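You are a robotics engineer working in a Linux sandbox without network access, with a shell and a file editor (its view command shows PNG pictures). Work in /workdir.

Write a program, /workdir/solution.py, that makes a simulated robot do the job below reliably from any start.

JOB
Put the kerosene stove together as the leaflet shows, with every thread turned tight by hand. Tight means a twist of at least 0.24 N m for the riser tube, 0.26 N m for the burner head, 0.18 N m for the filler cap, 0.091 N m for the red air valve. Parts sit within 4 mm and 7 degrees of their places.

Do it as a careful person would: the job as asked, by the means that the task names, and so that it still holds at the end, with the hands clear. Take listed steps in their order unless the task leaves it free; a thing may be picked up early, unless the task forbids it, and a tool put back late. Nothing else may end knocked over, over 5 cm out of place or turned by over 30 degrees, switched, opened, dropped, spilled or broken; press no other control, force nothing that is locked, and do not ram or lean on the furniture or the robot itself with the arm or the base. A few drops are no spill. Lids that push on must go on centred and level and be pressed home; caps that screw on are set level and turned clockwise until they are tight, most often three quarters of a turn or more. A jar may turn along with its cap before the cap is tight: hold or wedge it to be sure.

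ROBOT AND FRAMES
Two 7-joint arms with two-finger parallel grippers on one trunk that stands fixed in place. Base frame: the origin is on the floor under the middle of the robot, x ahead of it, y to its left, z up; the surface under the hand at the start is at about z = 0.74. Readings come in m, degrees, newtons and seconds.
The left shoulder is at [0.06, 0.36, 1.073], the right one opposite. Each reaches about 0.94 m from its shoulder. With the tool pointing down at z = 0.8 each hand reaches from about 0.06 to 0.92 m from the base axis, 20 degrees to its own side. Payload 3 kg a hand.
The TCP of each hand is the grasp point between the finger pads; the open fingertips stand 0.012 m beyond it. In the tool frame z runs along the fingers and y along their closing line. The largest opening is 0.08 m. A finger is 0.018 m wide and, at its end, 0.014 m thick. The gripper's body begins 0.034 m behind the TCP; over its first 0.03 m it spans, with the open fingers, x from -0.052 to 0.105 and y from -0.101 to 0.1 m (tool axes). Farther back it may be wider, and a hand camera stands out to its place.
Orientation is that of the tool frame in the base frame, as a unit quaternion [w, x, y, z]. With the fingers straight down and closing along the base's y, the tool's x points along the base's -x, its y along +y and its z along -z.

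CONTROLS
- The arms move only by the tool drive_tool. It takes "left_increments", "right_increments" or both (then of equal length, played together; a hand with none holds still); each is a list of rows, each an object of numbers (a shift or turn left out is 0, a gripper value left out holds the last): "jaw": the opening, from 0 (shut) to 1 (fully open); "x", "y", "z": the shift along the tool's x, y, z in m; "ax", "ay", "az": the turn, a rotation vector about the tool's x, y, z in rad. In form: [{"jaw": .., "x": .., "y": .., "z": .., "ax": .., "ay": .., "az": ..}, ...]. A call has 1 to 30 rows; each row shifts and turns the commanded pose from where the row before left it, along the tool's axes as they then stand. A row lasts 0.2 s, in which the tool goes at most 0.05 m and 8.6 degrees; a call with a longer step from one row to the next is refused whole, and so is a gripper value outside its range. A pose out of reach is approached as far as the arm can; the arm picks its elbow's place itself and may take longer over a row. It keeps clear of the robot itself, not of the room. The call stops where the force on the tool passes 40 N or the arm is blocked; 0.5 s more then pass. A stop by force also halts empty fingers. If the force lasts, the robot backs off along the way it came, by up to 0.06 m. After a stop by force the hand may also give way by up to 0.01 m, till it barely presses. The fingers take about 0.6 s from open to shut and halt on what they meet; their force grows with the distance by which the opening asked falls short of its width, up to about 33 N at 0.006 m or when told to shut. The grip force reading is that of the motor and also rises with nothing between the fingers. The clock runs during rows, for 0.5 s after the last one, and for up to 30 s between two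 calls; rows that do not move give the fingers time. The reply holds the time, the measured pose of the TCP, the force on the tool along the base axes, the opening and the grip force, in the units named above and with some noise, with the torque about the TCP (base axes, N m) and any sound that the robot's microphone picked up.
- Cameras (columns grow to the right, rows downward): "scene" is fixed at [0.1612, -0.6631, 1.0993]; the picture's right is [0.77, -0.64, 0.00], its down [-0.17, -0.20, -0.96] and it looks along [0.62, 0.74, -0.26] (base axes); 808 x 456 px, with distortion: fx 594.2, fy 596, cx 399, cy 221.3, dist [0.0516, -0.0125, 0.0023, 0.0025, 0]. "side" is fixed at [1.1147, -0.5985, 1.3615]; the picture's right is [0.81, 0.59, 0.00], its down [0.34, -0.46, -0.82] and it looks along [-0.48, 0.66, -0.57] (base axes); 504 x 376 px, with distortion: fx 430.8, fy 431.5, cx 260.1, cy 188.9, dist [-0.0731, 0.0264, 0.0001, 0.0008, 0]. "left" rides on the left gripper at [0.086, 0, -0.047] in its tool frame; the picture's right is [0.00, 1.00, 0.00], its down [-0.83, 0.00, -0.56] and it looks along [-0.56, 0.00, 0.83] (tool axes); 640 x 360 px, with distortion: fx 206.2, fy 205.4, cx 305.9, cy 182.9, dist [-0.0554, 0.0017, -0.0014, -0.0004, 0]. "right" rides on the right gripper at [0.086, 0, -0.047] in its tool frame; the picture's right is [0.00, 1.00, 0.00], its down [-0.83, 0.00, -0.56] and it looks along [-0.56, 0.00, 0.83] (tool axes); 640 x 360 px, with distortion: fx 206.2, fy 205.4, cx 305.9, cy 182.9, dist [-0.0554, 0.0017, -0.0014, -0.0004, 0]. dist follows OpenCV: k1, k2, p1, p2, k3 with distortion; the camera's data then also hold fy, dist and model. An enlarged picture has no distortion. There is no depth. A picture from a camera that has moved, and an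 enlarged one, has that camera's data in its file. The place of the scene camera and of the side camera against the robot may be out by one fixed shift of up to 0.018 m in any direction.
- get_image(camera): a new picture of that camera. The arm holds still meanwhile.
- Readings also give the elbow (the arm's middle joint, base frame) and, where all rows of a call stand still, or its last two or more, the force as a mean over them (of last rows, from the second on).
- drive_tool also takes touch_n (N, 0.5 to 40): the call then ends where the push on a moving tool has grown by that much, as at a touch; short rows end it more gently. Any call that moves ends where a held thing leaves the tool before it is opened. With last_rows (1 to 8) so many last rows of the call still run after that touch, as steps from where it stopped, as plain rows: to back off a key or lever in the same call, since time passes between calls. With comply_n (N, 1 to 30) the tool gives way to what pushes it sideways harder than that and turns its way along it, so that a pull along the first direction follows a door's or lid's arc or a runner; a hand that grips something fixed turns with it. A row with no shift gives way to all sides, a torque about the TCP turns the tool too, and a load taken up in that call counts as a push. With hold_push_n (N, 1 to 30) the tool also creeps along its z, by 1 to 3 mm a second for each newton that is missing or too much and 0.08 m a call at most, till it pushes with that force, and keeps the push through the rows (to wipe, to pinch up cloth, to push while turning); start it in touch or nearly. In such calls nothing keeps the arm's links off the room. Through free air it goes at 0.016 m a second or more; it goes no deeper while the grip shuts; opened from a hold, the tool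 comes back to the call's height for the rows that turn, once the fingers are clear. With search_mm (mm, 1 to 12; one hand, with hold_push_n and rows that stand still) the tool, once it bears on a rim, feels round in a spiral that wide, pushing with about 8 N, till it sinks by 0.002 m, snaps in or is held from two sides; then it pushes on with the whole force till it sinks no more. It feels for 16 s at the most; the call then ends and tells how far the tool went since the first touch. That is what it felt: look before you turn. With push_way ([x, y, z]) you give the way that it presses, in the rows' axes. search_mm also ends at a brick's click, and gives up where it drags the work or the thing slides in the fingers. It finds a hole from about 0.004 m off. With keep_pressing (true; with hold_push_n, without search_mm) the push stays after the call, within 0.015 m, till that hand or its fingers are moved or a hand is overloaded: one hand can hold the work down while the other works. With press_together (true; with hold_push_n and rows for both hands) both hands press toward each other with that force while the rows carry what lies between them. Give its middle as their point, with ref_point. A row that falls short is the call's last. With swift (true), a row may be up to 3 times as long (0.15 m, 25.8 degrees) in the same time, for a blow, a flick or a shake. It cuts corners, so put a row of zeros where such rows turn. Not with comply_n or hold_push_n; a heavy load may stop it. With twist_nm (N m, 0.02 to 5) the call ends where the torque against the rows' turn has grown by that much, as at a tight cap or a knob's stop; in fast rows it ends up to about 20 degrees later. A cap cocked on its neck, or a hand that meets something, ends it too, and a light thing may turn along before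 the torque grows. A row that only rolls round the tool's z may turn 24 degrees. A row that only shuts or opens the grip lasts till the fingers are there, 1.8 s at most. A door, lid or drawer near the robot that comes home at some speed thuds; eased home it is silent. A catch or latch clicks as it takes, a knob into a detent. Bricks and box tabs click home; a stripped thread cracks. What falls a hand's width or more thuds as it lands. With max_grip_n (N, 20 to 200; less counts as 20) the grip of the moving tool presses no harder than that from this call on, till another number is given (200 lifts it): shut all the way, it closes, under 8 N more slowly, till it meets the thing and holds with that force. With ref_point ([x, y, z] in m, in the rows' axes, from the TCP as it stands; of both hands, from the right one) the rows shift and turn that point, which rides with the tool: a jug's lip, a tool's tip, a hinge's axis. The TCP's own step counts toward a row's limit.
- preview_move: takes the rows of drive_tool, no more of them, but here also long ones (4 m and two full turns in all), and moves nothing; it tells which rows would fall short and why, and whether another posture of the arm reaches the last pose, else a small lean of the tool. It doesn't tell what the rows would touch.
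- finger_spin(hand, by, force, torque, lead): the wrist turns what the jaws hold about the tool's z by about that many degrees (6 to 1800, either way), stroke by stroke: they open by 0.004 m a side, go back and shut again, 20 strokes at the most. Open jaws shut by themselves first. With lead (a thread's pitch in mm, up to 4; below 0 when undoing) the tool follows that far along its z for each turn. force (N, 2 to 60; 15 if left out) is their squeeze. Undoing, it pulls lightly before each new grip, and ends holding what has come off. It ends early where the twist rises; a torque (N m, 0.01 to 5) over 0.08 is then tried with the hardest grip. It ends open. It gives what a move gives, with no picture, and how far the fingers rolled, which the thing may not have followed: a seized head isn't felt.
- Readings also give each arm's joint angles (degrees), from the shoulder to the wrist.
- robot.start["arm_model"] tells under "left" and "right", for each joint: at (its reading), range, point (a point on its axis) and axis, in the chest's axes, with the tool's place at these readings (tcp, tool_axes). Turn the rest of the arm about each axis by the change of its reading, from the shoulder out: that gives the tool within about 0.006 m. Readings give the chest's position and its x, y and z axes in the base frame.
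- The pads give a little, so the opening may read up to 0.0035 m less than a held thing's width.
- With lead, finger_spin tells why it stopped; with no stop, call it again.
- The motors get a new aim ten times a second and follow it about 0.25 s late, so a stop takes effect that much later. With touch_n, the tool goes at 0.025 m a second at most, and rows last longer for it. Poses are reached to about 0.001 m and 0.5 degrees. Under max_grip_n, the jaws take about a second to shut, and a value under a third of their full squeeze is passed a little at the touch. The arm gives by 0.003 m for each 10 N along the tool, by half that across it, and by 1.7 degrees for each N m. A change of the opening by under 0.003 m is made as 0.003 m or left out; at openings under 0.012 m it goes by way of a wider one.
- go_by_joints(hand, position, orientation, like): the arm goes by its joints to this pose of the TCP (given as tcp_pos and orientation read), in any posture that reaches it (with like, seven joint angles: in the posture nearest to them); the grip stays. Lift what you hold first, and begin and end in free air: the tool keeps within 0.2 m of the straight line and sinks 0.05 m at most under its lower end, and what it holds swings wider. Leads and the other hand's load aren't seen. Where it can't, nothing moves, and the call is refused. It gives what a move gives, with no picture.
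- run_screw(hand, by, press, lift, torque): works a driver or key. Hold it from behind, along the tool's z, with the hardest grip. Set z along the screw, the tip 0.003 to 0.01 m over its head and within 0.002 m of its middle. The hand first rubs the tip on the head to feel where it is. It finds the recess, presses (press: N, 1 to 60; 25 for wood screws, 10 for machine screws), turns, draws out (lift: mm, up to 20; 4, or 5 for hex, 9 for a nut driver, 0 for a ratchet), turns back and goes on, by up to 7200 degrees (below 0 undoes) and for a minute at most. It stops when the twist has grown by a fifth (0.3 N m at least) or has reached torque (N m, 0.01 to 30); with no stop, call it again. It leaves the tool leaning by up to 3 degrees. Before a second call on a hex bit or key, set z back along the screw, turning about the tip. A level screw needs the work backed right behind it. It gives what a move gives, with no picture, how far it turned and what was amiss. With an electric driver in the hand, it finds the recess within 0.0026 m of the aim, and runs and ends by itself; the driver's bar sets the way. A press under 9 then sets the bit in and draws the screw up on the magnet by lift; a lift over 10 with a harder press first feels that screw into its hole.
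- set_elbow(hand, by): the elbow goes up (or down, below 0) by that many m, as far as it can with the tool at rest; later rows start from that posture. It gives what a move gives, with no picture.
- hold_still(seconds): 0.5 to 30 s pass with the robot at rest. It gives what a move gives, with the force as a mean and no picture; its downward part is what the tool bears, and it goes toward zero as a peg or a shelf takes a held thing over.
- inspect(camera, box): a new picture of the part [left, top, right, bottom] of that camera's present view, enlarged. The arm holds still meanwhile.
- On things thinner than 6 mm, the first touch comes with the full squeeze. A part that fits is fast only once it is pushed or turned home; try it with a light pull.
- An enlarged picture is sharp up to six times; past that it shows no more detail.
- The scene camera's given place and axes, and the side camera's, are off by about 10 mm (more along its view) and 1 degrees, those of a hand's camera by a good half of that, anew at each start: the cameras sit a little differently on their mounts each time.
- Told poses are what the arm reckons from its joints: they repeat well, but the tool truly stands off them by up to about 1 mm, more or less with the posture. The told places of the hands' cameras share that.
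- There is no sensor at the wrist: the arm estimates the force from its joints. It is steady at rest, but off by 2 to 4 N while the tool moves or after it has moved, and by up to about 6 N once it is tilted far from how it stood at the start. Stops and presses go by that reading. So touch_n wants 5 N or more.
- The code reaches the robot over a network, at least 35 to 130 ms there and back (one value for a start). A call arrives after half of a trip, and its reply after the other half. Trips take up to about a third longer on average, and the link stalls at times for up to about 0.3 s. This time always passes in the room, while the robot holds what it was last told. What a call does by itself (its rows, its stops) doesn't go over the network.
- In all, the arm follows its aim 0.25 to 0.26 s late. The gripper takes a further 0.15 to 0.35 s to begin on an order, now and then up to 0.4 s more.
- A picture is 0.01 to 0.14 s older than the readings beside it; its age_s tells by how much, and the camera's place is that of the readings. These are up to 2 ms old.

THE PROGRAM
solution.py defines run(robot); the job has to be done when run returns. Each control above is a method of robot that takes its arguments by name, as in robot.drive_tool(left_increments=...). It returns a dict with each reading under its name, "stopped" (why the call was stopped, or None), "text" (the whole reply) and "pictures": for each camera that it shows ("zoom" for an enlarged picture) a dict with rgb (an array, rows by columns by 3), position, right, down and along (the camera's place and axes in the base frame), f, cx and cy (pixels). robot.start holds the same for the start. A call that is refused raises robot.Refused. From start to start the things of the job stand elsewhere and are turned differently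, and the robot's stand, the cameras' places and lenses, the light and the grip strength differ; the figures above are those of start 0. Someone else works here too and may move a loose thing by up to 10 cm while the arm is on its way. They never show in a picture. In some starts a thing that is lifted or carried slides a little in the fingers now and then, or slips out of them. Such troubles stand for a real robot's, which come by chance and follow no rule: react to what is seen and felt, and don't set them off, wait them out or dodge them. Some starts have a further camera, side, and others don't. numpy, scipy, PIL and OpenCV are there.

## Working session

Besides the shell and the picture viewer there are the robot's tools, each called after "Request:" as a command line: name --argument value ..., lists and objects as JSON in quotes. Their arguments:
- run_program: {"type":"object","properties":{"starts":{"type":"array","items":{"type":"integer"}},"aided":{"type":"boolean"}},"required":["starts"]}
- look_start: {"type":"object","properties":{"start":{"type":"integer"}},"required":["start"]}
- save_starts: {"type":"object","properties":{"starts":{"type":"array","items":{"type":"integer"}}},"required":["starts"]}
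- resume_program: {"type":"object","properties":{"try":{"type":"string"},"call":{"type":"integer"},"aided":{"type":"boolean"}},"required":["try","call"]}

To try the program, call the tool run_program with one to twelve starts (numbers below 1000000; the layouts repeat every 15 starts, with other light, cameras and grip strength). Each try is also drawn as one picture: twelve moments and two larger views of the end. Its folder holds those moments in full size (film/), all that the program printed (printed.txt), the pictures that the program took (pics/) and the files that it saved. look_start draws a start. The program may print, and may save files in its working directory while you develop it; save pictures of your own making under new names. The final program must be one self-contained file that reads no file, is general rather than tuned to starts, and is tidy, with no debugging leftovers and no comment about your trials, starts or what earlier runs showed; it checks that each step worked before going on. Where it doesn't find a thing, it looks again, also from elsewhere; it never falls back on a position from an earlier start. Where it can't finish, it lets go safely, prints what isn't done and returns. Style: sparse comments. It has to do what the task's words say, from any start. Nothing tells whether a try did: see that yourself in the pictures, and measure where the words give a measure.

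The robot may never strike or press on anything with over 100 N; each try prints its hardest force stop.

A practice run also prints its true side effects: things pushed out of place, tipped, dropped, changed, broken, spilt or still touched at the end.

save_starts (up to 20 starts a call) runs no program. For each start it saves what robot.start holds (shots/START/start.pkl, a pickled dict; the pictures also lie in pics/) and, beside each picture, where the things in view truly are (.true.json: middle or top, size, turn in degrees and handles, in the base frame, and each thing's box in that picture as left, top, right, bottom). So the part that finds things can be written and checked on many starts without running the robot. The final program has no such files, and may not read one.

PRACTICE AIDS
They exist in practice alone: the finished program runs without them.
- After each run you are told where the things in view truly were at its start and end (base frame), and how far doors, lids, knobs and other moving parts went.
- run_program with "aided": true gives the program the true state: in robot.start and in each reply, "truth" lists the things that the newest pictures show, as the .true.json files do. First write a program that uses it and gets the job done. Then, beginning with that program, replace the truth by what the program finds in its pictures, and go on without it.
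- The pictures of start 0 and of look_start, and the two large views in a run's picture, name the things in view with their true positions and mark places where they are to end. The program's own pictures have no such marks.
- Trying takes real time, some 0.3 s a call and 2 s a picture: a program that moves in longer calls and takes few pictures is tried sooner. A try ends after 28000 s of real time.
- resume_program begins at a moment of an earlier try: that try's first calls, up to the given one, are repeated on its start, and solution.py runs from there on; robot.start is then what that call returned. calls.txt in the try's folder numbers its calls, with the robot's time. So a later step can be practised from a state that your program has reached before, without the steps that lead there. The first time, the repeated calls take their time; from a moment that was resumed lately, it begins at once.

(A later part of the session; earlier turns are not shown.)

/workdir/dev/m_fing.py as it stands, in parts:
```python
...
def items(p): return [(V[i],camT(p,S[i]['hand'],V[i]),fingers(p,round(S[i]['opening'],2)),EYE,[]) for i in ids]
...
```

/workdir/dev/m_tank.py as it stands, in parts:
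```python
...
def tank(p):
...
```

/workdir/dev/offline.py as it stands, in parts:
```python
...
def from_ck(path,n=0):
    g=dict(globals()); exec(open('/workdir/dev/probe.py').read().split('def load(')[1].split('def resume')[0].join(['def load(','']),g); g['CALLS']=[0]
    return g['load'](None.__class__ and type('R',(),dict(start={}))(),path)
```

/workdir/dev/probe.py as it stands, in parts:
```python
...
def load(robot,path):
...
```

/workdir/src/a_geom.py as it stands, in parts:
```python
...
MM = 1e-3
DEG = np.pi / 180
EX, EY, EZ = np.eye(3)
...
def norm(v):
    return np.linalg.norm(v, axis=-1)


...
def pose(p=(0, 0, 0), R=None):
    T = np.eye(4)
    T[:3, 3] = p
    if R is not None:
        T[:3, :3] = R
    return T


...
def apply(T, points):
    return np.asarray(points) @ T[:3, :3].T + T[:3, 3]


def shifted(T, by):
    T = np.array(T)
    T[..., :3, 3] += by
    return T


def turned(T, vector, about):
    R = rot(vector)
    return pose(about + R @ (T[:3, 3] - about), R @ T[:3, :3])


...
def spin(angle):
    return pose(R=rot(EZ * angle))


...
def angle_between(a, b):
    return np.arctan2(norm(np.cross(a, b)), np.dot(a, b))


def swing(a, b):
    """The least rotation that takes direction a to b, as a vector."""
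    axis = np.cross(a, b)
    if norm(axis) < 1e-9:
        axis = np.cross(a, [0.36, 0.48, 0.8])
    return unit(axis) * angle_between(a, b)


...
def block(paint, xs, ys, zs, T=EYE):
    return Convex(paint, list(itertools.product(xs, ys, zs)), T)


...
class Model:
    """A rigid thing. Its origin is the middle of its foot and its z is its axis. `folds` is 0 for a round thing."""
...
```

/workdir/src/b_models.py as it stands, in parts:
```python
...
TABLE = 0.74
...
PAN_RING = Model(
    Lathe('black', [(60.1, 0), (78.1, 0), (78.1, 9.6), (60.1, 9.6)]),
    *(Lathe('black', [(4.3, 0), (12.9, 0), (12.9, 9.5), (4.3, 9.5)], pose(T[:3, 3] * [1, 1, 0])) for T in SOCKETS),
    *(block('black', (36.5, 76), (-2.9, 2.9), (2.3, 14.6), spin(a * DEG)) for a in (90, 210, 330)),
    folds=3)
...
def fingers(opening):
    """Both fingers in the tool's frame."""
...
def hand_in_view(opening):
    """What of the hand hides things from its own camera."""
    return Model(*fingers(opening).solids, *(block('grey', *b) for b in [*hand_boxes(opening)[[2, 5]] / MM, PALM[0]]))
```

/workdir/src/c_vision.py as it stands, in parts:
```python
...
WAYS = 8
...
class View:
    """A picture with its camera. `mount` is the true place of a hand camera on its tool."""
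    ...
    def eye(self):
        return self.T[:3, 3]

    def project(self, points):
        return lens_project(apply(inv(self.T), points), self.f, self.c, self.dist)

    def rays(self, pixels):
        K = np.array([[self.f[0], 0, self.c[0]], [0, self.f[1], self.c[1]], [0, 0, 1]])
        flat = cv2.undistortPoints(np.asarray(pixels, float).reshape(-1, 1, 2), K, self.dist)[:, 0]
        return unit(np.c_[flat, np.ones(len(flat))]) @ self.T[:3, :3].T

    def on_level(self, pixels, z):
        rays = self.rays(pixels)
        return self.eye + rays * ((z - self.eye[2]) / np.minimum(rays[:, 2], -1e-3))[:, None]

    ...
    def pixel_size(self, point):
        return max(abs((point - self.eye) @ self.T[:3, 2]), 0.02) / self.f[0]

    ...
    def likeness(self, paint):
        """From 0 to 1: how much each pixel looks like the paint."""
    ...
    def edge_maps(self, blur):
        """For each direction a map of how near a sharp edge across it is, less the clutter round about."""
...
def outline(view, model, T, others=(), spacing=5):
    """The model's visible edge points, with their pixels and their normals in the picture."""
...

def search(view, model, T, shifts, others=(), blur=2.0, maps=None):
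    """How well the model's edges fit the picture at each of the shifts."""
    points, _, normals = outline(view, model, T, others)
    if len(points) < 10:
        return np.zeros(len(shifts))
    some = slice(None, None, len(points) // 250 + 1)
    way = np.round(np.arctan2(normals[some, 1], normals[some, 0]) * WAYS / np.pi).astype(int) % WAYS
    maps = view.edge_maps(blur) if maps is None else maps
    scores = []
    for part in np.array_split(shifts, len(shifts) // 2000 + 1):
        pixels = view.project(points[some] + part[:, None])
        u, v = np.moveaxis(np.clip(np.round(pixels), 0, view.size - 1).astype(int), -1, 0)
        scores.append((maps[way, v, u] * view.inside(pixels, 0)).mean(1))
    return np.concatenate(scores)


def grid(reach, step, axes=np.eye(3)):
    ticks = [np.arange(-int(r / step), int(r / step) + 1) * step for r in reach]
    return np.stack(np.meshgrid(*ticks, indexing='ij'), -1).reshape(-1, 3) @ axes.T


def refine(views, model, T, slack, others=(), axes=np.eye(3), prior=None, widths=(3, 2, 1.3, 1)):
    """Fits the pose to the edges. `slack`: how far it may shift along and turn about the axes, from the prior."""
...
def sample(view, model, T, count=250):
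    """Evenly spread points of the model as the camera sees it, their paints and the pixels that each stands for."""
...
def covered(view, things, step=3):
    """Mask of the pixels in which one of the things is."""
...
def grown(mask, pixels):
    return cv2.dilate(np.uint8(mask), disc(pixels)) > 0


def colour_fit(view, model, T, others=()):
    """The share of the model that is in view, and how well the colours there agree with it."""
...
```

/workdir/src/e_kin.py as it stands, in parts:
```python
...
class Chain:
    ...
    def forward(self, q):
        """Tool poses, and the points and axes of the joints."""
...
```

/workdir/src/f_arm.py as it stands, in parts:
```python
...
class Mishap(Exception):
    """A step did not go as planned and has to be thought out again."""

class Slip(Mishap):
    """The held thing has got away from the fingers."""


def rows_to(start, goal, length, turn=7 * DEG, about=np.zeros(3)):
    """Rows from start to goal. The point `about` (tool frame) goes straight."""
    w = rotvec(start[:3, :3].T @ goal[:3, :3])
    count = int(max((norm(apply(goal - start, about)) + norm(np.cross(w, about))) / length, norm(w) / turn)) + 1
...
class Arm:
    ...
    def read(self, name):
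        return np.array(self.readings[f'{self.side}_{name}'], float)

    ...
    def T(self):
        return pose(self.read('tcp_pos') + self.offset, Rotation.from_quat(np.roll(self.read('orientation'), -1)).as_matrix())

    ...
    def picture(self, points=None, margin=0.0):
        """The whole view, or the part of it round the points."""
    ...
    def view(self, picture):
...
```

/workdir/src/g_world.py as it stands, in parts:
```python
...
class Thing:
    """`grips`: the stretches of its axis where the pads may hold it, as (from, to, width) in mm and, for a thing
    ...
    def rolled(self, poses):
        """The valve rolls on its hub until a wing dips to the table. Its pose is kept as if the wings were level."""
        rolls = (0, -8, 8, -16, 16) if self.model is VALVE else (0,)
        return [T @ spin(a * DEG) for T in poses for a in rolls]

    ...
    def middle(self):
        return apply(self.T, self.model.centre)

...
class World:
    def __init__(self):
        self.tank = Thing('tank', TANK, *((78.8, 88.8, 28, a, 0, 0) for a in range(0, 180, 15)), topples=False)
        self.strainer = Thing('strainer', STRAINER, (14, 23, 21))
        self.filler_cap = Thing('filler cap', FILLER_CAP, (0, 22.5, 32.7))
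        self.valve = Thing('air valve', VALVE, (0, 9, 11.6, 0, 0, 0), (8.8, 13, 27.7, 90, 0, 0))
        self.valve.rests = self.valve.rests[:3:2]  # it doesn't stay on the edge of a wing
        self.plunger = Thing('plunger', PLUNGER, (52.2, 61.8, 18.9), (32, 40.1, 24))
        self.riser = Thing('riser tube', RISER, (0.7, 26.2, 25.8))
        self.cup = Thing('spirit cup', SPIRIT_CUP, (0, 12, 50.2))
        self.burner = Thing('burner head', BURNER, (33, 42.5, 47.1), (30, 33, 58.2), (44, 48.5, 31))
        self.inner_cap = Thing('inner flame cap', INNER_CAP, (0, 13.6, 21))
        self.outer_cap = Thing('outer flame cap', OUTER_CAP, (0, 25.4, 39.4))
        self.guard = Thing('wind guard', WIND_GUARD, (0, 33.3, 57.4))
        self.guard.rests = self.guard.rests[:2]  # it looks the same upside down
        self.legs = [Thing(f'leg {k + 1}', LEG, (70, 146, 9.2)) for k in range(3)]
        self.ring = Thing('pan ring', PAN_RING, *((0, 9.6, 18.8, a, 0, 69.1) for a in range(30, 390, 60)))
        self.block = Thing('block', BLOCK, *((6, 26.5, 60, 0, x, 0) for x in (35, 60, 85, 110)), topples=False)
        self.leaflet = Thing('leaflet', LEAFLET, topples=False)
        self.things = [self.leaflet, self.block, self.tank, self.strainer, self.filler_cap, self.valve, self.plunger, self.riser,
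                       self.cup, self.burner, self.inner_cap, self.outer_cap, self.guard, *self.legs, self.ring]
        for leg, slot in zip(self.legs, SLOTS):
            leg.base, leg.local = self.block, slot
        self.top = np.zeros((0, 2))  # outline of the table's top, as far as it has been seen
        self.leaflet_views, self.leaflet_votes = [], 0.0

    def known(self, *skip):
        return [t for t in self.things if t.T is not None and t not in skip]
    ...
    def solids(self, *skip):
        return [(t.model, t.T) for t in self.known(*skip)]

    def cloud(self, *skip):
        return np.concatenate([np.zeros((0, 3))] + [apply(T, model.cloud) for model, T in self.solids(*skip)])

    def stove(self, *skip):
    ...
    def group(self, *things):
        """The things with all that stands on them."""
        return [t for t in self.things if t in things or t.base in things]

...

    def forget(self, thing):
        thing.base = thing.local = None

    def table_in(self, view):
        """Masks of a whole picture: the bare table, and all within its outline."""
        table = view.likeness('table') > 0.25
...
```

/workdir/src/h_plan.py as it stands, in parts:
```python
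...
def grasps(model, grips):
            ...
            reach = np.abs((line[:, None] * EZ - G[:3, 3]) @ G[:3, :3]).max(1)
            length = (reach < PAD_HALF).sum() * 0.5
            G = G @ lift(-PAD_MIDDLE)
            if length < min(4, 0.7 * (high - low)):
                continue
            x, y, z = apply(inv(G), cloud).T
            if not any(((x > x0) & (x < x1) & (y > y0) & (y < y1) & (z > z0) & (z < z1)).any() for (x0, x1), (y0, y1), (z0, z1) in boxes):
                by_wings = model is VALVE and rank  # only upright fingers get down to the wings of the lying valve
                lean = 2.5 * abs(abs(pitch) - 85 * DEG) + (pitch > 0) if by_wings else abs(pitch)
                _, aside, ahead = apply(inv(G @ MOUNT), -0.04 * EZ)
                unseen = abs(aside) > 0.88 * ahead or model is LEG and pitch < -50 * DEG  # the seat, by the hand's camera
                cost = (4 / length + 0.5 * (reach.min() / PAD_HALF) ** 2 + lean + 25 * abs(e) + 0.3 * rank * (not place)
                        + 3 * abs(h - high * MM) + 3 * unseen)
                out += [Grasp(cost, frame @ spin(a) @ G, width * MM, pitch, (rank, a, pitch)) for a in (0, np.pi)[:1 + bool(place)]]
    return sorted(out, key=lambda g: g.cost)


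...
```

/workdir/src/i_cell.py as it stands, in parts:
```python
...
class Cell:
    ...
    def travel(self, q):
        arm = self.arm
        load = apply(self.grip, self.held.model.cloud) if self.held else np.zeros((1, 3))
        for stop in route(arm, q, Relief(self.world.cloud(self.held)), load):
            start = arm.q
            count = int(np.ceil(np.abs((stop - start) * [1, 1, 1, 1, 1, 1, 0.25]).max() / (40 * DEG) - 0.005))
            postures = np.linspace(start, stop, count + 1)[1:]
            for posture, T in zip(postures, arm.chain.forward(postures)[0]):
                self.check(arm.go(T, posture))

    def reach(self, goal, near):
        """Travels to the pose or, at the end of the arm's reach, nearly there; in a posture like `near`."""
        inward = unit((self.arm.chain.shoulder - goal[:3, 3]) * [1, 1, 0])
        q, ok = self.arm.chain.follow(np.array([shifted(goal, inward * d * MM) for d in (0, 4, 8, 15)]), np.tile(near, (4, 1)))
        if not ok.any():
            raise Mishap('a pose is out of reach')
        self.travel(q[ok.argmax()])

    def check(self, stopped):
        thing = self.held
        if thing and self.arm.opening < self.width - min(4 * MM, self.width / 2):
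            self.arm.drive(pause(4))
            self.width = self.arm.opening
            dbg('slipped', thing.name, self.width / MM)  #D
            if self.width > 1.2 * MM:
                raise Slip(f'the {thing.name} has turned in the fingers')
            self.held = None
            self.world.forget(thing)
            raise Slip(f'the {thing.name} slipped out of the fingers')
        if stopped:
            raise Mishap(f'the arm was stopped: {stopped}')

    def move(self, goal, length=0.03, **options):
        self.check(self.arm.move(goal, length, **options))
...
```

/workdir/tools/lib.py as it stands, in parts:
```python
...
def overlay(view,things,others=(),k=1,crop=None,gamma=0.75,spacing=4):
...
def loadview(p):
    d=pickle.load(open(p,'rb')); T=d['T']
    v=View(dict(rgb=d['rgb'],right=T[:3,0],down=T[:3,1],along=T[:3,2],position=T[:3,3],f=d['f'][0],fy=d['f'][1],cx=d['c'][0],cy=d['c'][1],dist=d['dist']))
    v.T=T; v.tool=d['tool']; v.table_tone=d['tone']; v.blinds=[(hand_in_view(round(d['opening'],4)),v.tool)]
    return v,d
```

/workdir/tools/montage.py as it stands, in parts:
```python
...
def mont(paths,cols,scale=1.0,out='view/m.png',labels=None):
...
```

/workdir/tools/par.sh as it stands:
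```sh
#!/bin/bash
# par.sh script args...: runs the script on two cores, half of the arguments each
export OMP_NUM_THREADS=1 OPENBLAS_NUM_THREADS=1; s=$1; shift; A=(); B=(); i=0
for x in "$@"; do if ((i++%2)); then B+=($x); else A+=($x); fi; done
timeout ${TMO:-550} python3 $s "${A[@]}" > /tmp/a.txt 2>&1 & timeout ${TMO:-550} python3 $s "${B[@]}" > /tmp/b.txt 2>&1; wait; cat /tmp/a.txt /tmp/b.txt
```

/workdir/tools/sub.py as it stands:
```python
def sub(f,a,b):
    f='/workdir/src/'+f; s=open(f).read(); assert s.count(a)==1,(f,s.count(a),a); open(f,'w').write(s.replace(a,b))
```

View /workdir/view/m.png

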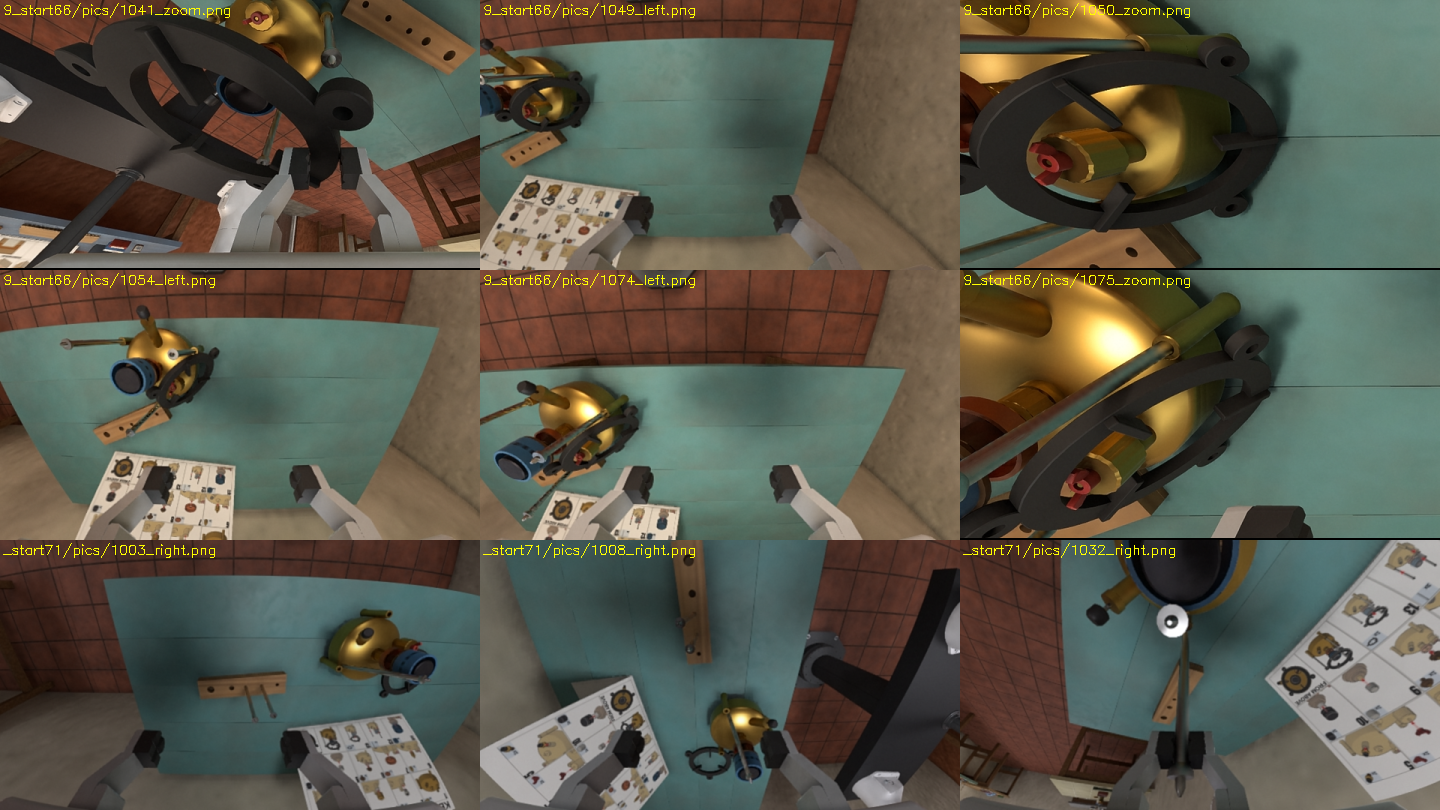

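```bash
cd /workdir && cp -r src bak/src_029
python3 - <<'E'
exec(open('tools/sub.py').read())
# ghosts
sub('g_world.py','''        self.leaflet_views, self.leaflet_votes = [], 0.0
''','''        self.leaflet_views, self.leaflet_votes = [], 0.0
        self.haunts = {}  # for the tank or the block, while it is lost: a lid over all places where it may be
''')
sub('g_world.py','''        return np.concatenate([np.zeros((0, 3))] + [apply(T, model.cloud) for model, T in self.solids(*skip)])
''','''        lids = [lid for thing, lid in self.haunts.items() if thing.T is None]
        return np.concatenate([np.zeros((0, 3)), *lids] + [apply(T, model.cloud) for model, T in self.solids(*skip)])
''')
sub('g_world.py','''    def forget(self, thing):
''','''    def forget(self, thing):
        if thing in (self.tank, self.block) and thing.T is not None:
            lid, top = grid([0.25, 0.25, 0], 0.01), max(apply(t.T, t.model.corners)[:, 2].max() for t in self.group(thing))
            self.haunts[thing] = lid[norm(lid) < thing.model.radius + 0.1] + [*thing.middle[:2], top]
''')
sub('g_world.py',"rolls = (0, -8, 8, -16, 16) if","rolls = (0, -8, 8, -16, 16, -23, 23) if")
# ring grips
sub('g_world.py','''        self.ring = Thing('pan ring', PAN_RING, *((0, 9.6, 18.8, a, 0, 69.1) for a in range(30, 390, 60)))
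''','''        self.ring = Thing('pan ring', PAN_RING, *((0, 9.6, 41.6, a, 0, 57.3) for a in (0, 120, 240)),
                          *((0, 9.6, 18.8, a, 0, 69.1) for a in range(30, 390, 60)))
''')
sub('h_plan.py','''                lean = 2.5 * abs(abs(pitch) - 85 * DEG) + (pitch > 0) if by_wings else abs(pitch)
''','''                lean = 2.5 * abs(abs(pitch) - 85 * DEG) + 4 * (pitch > 0) if by_wings else abs(pitch)
''')
sub('h_plan.py','''                        + 3 * abs(h - high * MM) + 3 * unseen)
''','''                        + 3 * abs(h - high * MM) + 3 * unseen + 0.5 * norm(frame[:2, 3]) / (width * MM))
''')
# descents
sub('f_arm.py','''class Slip(Mishap):
    """The held thing has got away from the fingers."""
''','''class Slip(Mishap):
    """The held thing has got away from the fingers."""


class Bump(Mishap):
    """The hand has met something where nothing should be."""
''')
sub('i_cell.py','''            start = arm.q
            count =''','''            end = arm.chain.forward(stop[None])[0][0]
            if end[2, 3] < arm.T[2, 3] - 0.015:
                self.sink(end)
            start = arm.q
            count =''')
sub('i_cell.py','''    def reach(self, goal, near):
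''','''    def sink(self, goal):
        """Goes down slowly enough to stop at a touch."""
        stopped = self.arm.move(goal, 0.01, touch_n=12)
        if stopped and 'force' in stopped:
            self.arm.move(shifted(self.arm.T, EZ * 0.04), 0.01)
            self.check(stopped)
        self.check(None)

    def reach(self, goal, near):
''')
sub('i_cell.py','''            raise Mishap(f'the arm was stopped: {stopped}')

    def move(''','''            raise Bump(f'the arm was stopped: {stopped}')

    def move(''')
E
grep -h "STOP\|MISHAP the arm" runs/02[5-9]_*/log.txt | sed -E 's/^#[0-9]+ [0-9]+s\/[0-9]+ //; s/[0-9.]+/N/g' | cut -c1-260 | sort | uniq -c | sort -rn | head; grep -h "force on the tool changed" runs/0[01]*/printed.txt | head -2 | cut -c1-300
```

```text
     13 STOP drive_tool stopped in row N (left hand): it sank and bears again, or is held from two sides; the commanded pose is now the measured one 
      9 STOP drive_tool stopped in row N (right hand): it sank and bears again, or is held from two sides; the commanded pose is now the measured one 
      7 STOP go_by_joints stopped (left hand): the force on the tool passed its limit at N N (the readings are from after the stop); the commanded pose is now the measured one 
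      7 MISHAP the arm was stopped: stopped (left hand): the force on the tool passed its limit at N N (the readings are from after the stop); the commanded pose is now the measured one 
      4 STOP go_by_joints stopped (right hand): the held thing left the tool; the commanded pose is now the measured one heard: thud 
      3 STOP go_by_joints stopped (right hand): the held thing left the tool; the commanded pose is now the measured one 
      3 STOP go_by_joints stopped (left hand): the held thing left the tool; the commanded pose is now the measured one heard: thud 
      3 STOP go_by_joints stopped (left hand): the held thing left the tool; the commanded pose is now the measured one 
      3 STOP drive_tool stopped in row N (right hand): the held thing left the tool; the commanded pose is now the measured one 
      2 STOP drive_tool stopped in row N (left hand): the arm was blocked (forearm on something outside); the commanded pose is now the measured one 
move left [0.7  0.44 0.74] err mm [-0.4  0.3 12.8] deg 0.11 q [-7.1, 44.7, 0.0, 102.9, 0.0, 32.3, -7.2] F [0.5, 0.5, -2.5] stopped in row 10 (left hand): the force on the tool changed by as much as was asked; the commanded pose now lies on the row's line, as far along as the tool got []
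```

```bash
cd /workdir && cat >> src/c_vision.py <<'E'


def unexplained(view, model, others):
    """For each of the model's paints, a map of how much a pixel speaks for it. Takes the known edges out of the view."""
    known, explained, edges = np.zeros((3, *view.size[::-1]), np.float32)
    solids = [(s, T) for m, T in [*others, *view.blinds] for s in m.solids]
    for paint in {s.paint for s, _ in solids}:
        mask = grown(covered(view, [(Model(s, folds=1), T) for s, T in solids if s.paint == paint]), 2)
        known, explained = np.maximum(known, mask), np.maximum(explained, mask * view.likeness(paint))
    for other, T in [*others, *view.blinds]:
        for pixel in outline(view, other, T, others, 2)[1]:
            cv2.circle(edges, tuple(map(round, pixel)), 2, 1, -1)
    view.edge_maps(1)
    view.maps = [m * (1 - edges) for m in view.maps]
    odd = (1 - view.likeness('table')) * (1 - explained)
    return {s.paint: view.likeness(s.paint) * odd - 0.4 + 0.25 * known for s in model.solids}


def explore(view, model, guesses, reach, others):
    """Fits a thing that may lie any way: the best of the guessed poses give rise to ever closer ones.
    `reach`: how many pixels it may be from them, across and down the picture."""
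    colours, rng = unexplained(view, model, others), np.random.default_rng(len(guesses))
    size, (width, height) = view.pixel_size(apply(guesses[0], model.centre)), view.size
    layer = {paint: WAYS + k for k, paint in enumerate(colours)}

    def slide(T):
        (_, pixels, normals), (points, paints, area) = outline(view, model, T), sample(view, model, T, 90)
        inside = view.inside(view.project(points))
        if len(pixels) < 10 or inside.sum() < 5:
            return -1.0, T
        some = slice(None, None, len(pixels) // 130 + 1)
        ways = np.round(np.arctan2(normals[some, 1], normals[some, 0]) * WAYS / np.pi).astype(int) % WAYS
        scores = 0
        for layers, at, weight in ((ways, pixels[some], np.sqrt(len(pixels) * 5 * size / model.radius)),
                                   ([layer[p] for p in paints[inside]], view.project(points[inside]),
                                    0.6 * np.sqrt(area * inside.sum()) * size / model.radius)):
            cells = np.ravel_multi_index((layers, *np.int32(at + view.size).T[::-1]), maps.shape)
            scores = scores + weight * maps.ravel()[cells + (offsets @ [1, 3 * width])[:, None]].mean(1)
        centre = view.project(apply(T, model.centre))
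        return scores.max(), turned(T, swing(*view.rays([centre, centre + offsets[scores.argmax()]])), view.eye)

    for spread in np.array([12, 7, 4, 2]) * DEG:
        blur = float(np.clip(model.radius * spread / size / 4, 1.5, 5))
        maps = np.pad(np.float32([*view.edge_maps(blur), *colours.values()]), [(0, 0), (height, height), (width, width)])
        offsets = np.int32(grid([*reach, 0], 1.5 * blur)[:, :2])
        best = []
        for _, T in sorted(map(slide, guesses), key=lambda found: -found[0]):
            if len(best) < 8 and all(norm(apply(T - B, [model.low, model.high] * EZ)).max() > spread * model.radius for B in best):
                best.append(T)
        guesses, reach = list(best), [5 * blur] * 2
        for T in best * 18:
            centre = apply(T, model.centre)
            T = turned(T @ spin(rng.uniform(0, 2 * np.pi) * (rng.random() < 0.3)), rng.normal(0, spread / 2, 3), centre)
            guesses.append(shifted(T, (centre - view.eye) * rng.normal(0, spread / 4)))
    slack = [0.1 * model.radius + 3 * MM] * 3 + [0.1] * 3
    return max((refine([view], model, T, slack, others, widths=(4, 3, 2, 1.3, 1)) for T in best), key=lambda f: f[1])


def tumbled(view, model, count=700):
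    """Poses of all kinds in the middle of the picture: on the table, or higher up on something."""
    rng, out = np.random.default_rng(count), []
    for R in Rotation.from_quat(rng.normal(size=(count, 4))).as_matrix():
        z = TABLE - ((model.corners - model.centre) @ R[2]).min() + max(rng.uniform(-0.13, 0.2), 0)
        out.append(pose(view.on_level([view.size / 2], min(z, view.eye[2] - 0.08))[0] - R @ model.centre, R))
    return out
E
cat > dev/t_any.py <<'E'
exec(open('/workdir/dev/offline.py').read())
def pic(run,name,job,side,opening=0.08):
    d=json.load(open(f'{run}/pics/{name}.json')); d['rgb']=cv2.imread(f'{run}/pics/{name}.png')[:,:,::-1]
    a=job.arms[side]; v=View(d,a.mount); v.table_tone=a.table_tone; v.blinds=[(hand_in_view(opening),v.tool)]; return v
if __name__=='__main__':
    run='/workdir/runs/029_start66'; cks=sorted(glob.glob(run+'/ck/*.pkl'),key=lambda p:int(p.split('/')[-1][:-4]))
    job=from_ck([c for c in cks if int(c.split('/')[-1][:-4])<983][-1]); w=job.world
    w.tank.T=pickle.load(open(run+'/v/124.pkl','rb'))['others'][2][1]; w.forget(w.ring); ims=[]
    for name in sys.argv[1:]:
        v=pic(run,name,job,'left' if int(name.split('_')[0])<1095 else 'right'); t=time.time()
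        T,e=explore(v,PAN_RING,tumbled(v,PAN_RING),v.size/2,w.solids())
        print(name,round(e,2),np.round(colour_fit(v,PAN_RING,T,w.solids()),2),apply(T,PAN_RING.centre)/MM,T[:3,2],round(time.time()-t,1),(apply(T,PAN_RING.cloud)[:,2].min()-TABLE)/MM); ims.append(overlay(v,[(PAN_RING,T)],w.solids()))
        pickle.dump(T,open('/tmp/ring66.pkl','wb'))
    mont(ims,2,1.0,'/workdir/view/m.png',sys.argv[1:])
E
OMP_NUM_THREADS=1 python3 dev/t_any.py 1055_zoom 1060_zoom 1075_zoom 1050_zoom
```

```text
1055_zoom 0.59 [0.99 0.74] [690.04  35.69 812.73] [0.59 0.7  0.41] 7.8 -1.4795467235024784
1060_zoom 0.83 [0.51 0.02] [1105.83  110.86  831.8 ] [-0.46 -0.87  0.16] 7.3 13.545330987363545
1075_zoom 0.58 [0.35 0.22] [552.87 172.28 986.42] [0.86 0.   0.52] 7.5 156.32337932985706
1050_zoom 0.6 [0.93 0.77] [690.11  35.08 812.72] [0.59 0.7  0.41] 7.8 -1.4776161145753086
```

View /workdir/view/m.png

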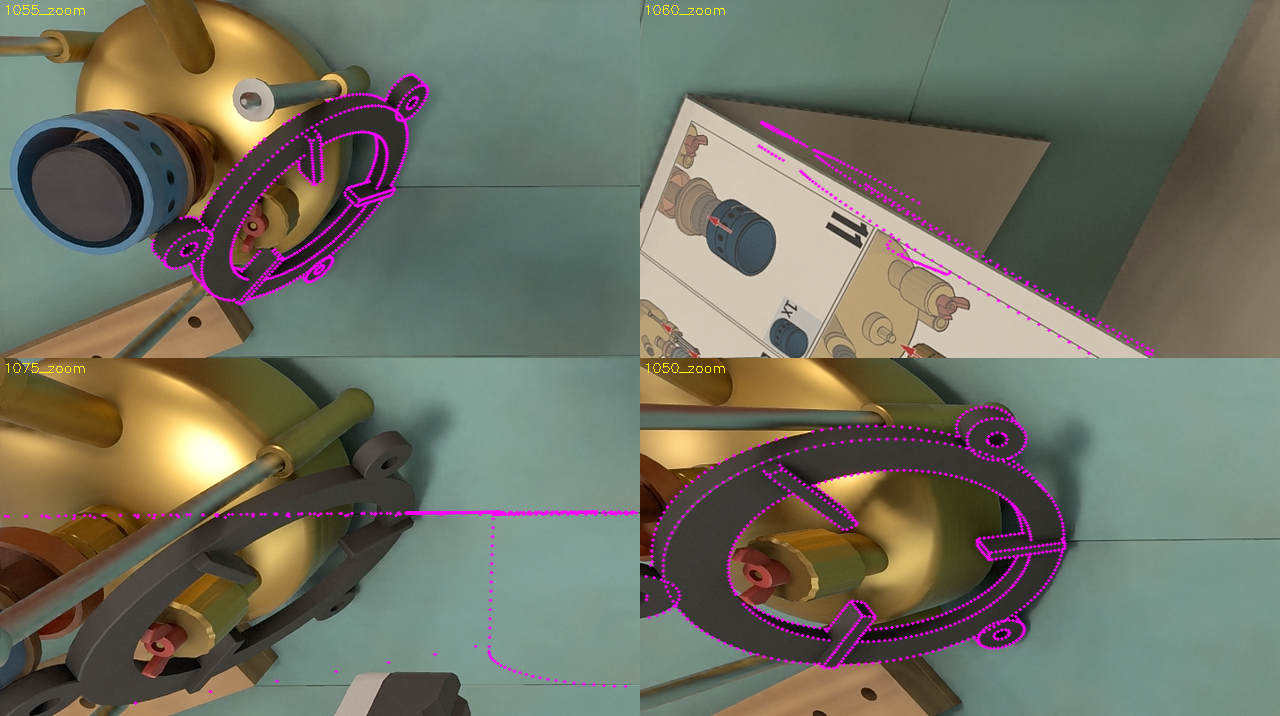

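```bash
cd /workdir && python3 - <<'E'
exec(open('tools/sub.py').read())
sub('c_vision.py','''        some = slice(None, None, len(pixels) // 130 + 1)
        ways = np.round(np.arctan2(normals[some, 1], normals[some, 0]) * WAYS / np.pi).astype(int) % WAYS
        scores = 0
        for layers, at, weight in ((ways, pixels[some], np.sqrt(len(pixels) * 5 * size / model.radius)),
                                   ([layer[p] for p in paints[inside]], view.project(points[inside]),
                                    0.6 * np.sqrt(area * inside.sum()) * size / model.radius)):
''','''        apart = np.unique(pixels // 5, axis=0, return_index=True)[1]
        some, scores, scale = apart[::len(apart) // 130 + 1], 0, view.pixel_size(apply(T, model.centre)) / model.radius
        for layers, at, weight in ((ways(normals[some]), pixels[some], np.sqrt(5 * len(apart) * scale)),
                                   ([layer[p] for p in paints[inside]], view.project(points[inside]),
                                    0.8 * np.sqrt(area * inside.sum()) * scale)):
''')
sub('c_vision.py','''    way = np.round(np.arctan2(normals[some, 1], normals[some, 0]) * WAYS / np.pi).astype(int) % WAYS
''','')
sub('c_vision.py','maps[way, v, u]','maps[ways(normals[some]), v, u]')
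sub('c_vision.py','''def search(view''','''def ways(normals):
    return np.round(np.arctan2(normals[:, 1], normals[:, 0]) * WAYS / np.pi).astype(int) % WAYS


def search(view''')
sub('c_vision.py','''    return max((refine([view], model, T, slack, others, widths=(4, 3, 2, 1.3, 1)) for T in best), key=lambda f: f[1])
''','''    fits = [refine([view], model, T, slack, others, widths=(4, 3, 2, 1.3, 1)) for T in best]
    offsets = np.zeros((1, 2), int)
    return max(fits, key=lambda fit: slide(fit[0])[0] + fit[1])
''')
E
cat > dev/t_any2.py <<'E'
exec(open('/workdir/dev/t_any.py').read().split("if __name__")[0])
import re
# seated parts, searched for in the 'tank' and 'fitted' views
for run in sys.argv[1:]:
    run='/workdir/runs/029_start'+run; seen=set()
    for l in open(run+'/log.txt'):
        m=re.search(r'(fitted) (.*?) ([\d.]+) .*\[v(\d+)\]',l)
        if not m or m[2] in seen or m[2] in('leg 2',): continue
        seen.add(m[2]); v,d=loadview(f'{run}/v/{m[4]}.pkl'); model=globals()[d['name']]; others=[(globals()[n],T) for n,T in d['others']]; T0=d['things'][0]
        t=time.time(); T,e=explore(v,model,tumbled(v,model),v.size/2,others)
        print(run[-2:],m[2],m[3],'->',round(e,2),np.round(colour_fit(v,model,T,others),2),'err',round(norm(apply(T-T0,model.centre))/MM,1),round(angle_between(T[:3,2],T0[:3,2])/DEG),round(time.time()-t,1),flush=True)
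E
OMP_NUM_THREADS=1 python3 dev/t_any.py 1075_zoom 1050_zoom; tools/par.sh dev/t_any2.py 60 70
```

```text
1075_zoom 0.59 [0.92 0.68] [690.2   35.19 813.4 ] [0.59 0.7  0.41] 8.8 -0.8046376858545923
1050_zoom 0.6 [0.93 0.77] [690.12  35.01 812.66] [0.59 0.7  0.41] 9.4 -1.535554396659533
60 strainer 0.79 -> 0.57 [0.27 0.51] err 27.3 146 7.8
60 filler cap 0.5 -> 0.0 [0. 0.] err 125.4 67 8.2
60 air valve 0.3 -> 0.0 [0. 0.] err 160.1 46 8.6
60 plunger 0.73 -> 0.73 [1.   0.78] err 0.0 0 7.3
60 riser tube 0.56 -> 0.64 [0.02 0.99] err 84.7 148 6.5
60 spirit cup 0.63 -> 0.63 [0.97 0.72] err 0.1 0 7.6
60 burner head 0.51 -> 0.29 [0.53 0.94] err 155.4 124 7.6
60 inner flame cap 0.7 -> 0.77 [0.12 0.97] err 61.1 94 13.5
60 outer flame cap 0.5 -> 0.0 [0. 0.] err 207.8 86 8.2
60 wind guard 0.69 -> 0.0 [0. 0.] err 218.1 54 8.6
60 leg 1 -> 0.39 [1.   0.95] err 132.7 88 4.1
60 pan ring 0.54 -> 0.31 [0.99 0.63] err 3.1 3 9.7
70 strainer 0.81 -> 0.54 [0.35 0.73] err 25.5 146 9.0
70 filler cap 0.5 -> 0.27 [0.71 0.93] err 143.2 58 7.0
70 air valve 0.4 -> 0.0 [0. 0.] err 143.7 86 8.5
70 plunger 0.54 -> 0.57 [0.7 0.8] err 0.5 0 7.2
70 riser tube 0.55 -> 0.0 [0. 0.] err 116.7 47 6.4
70 spirit cup 0.48 -> 0.42 [0.57 0.81] err 46.1 133 7.4
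70 burner head 0.5 -> 0.26 [0.69 0.82] err 176.0 91 8.4
70 inner flame cap 0.76 -> 0.0 [0. 0.] err 29.4 162 12.8
70 outer flame cap 0.52 -> 0.52 [1.   0.76] err 0.0 0 9.2
70 wind guard 0.64 -> 0.0 [0. 0.] err 201.3 81 8.8
70 leg 1 -> 0.38 [0.91 0.94] err 100.1 93 4.1
70 pan ring 0.67 -> 0.35 [0.98 0.62] err 132.0 139 10.0
```

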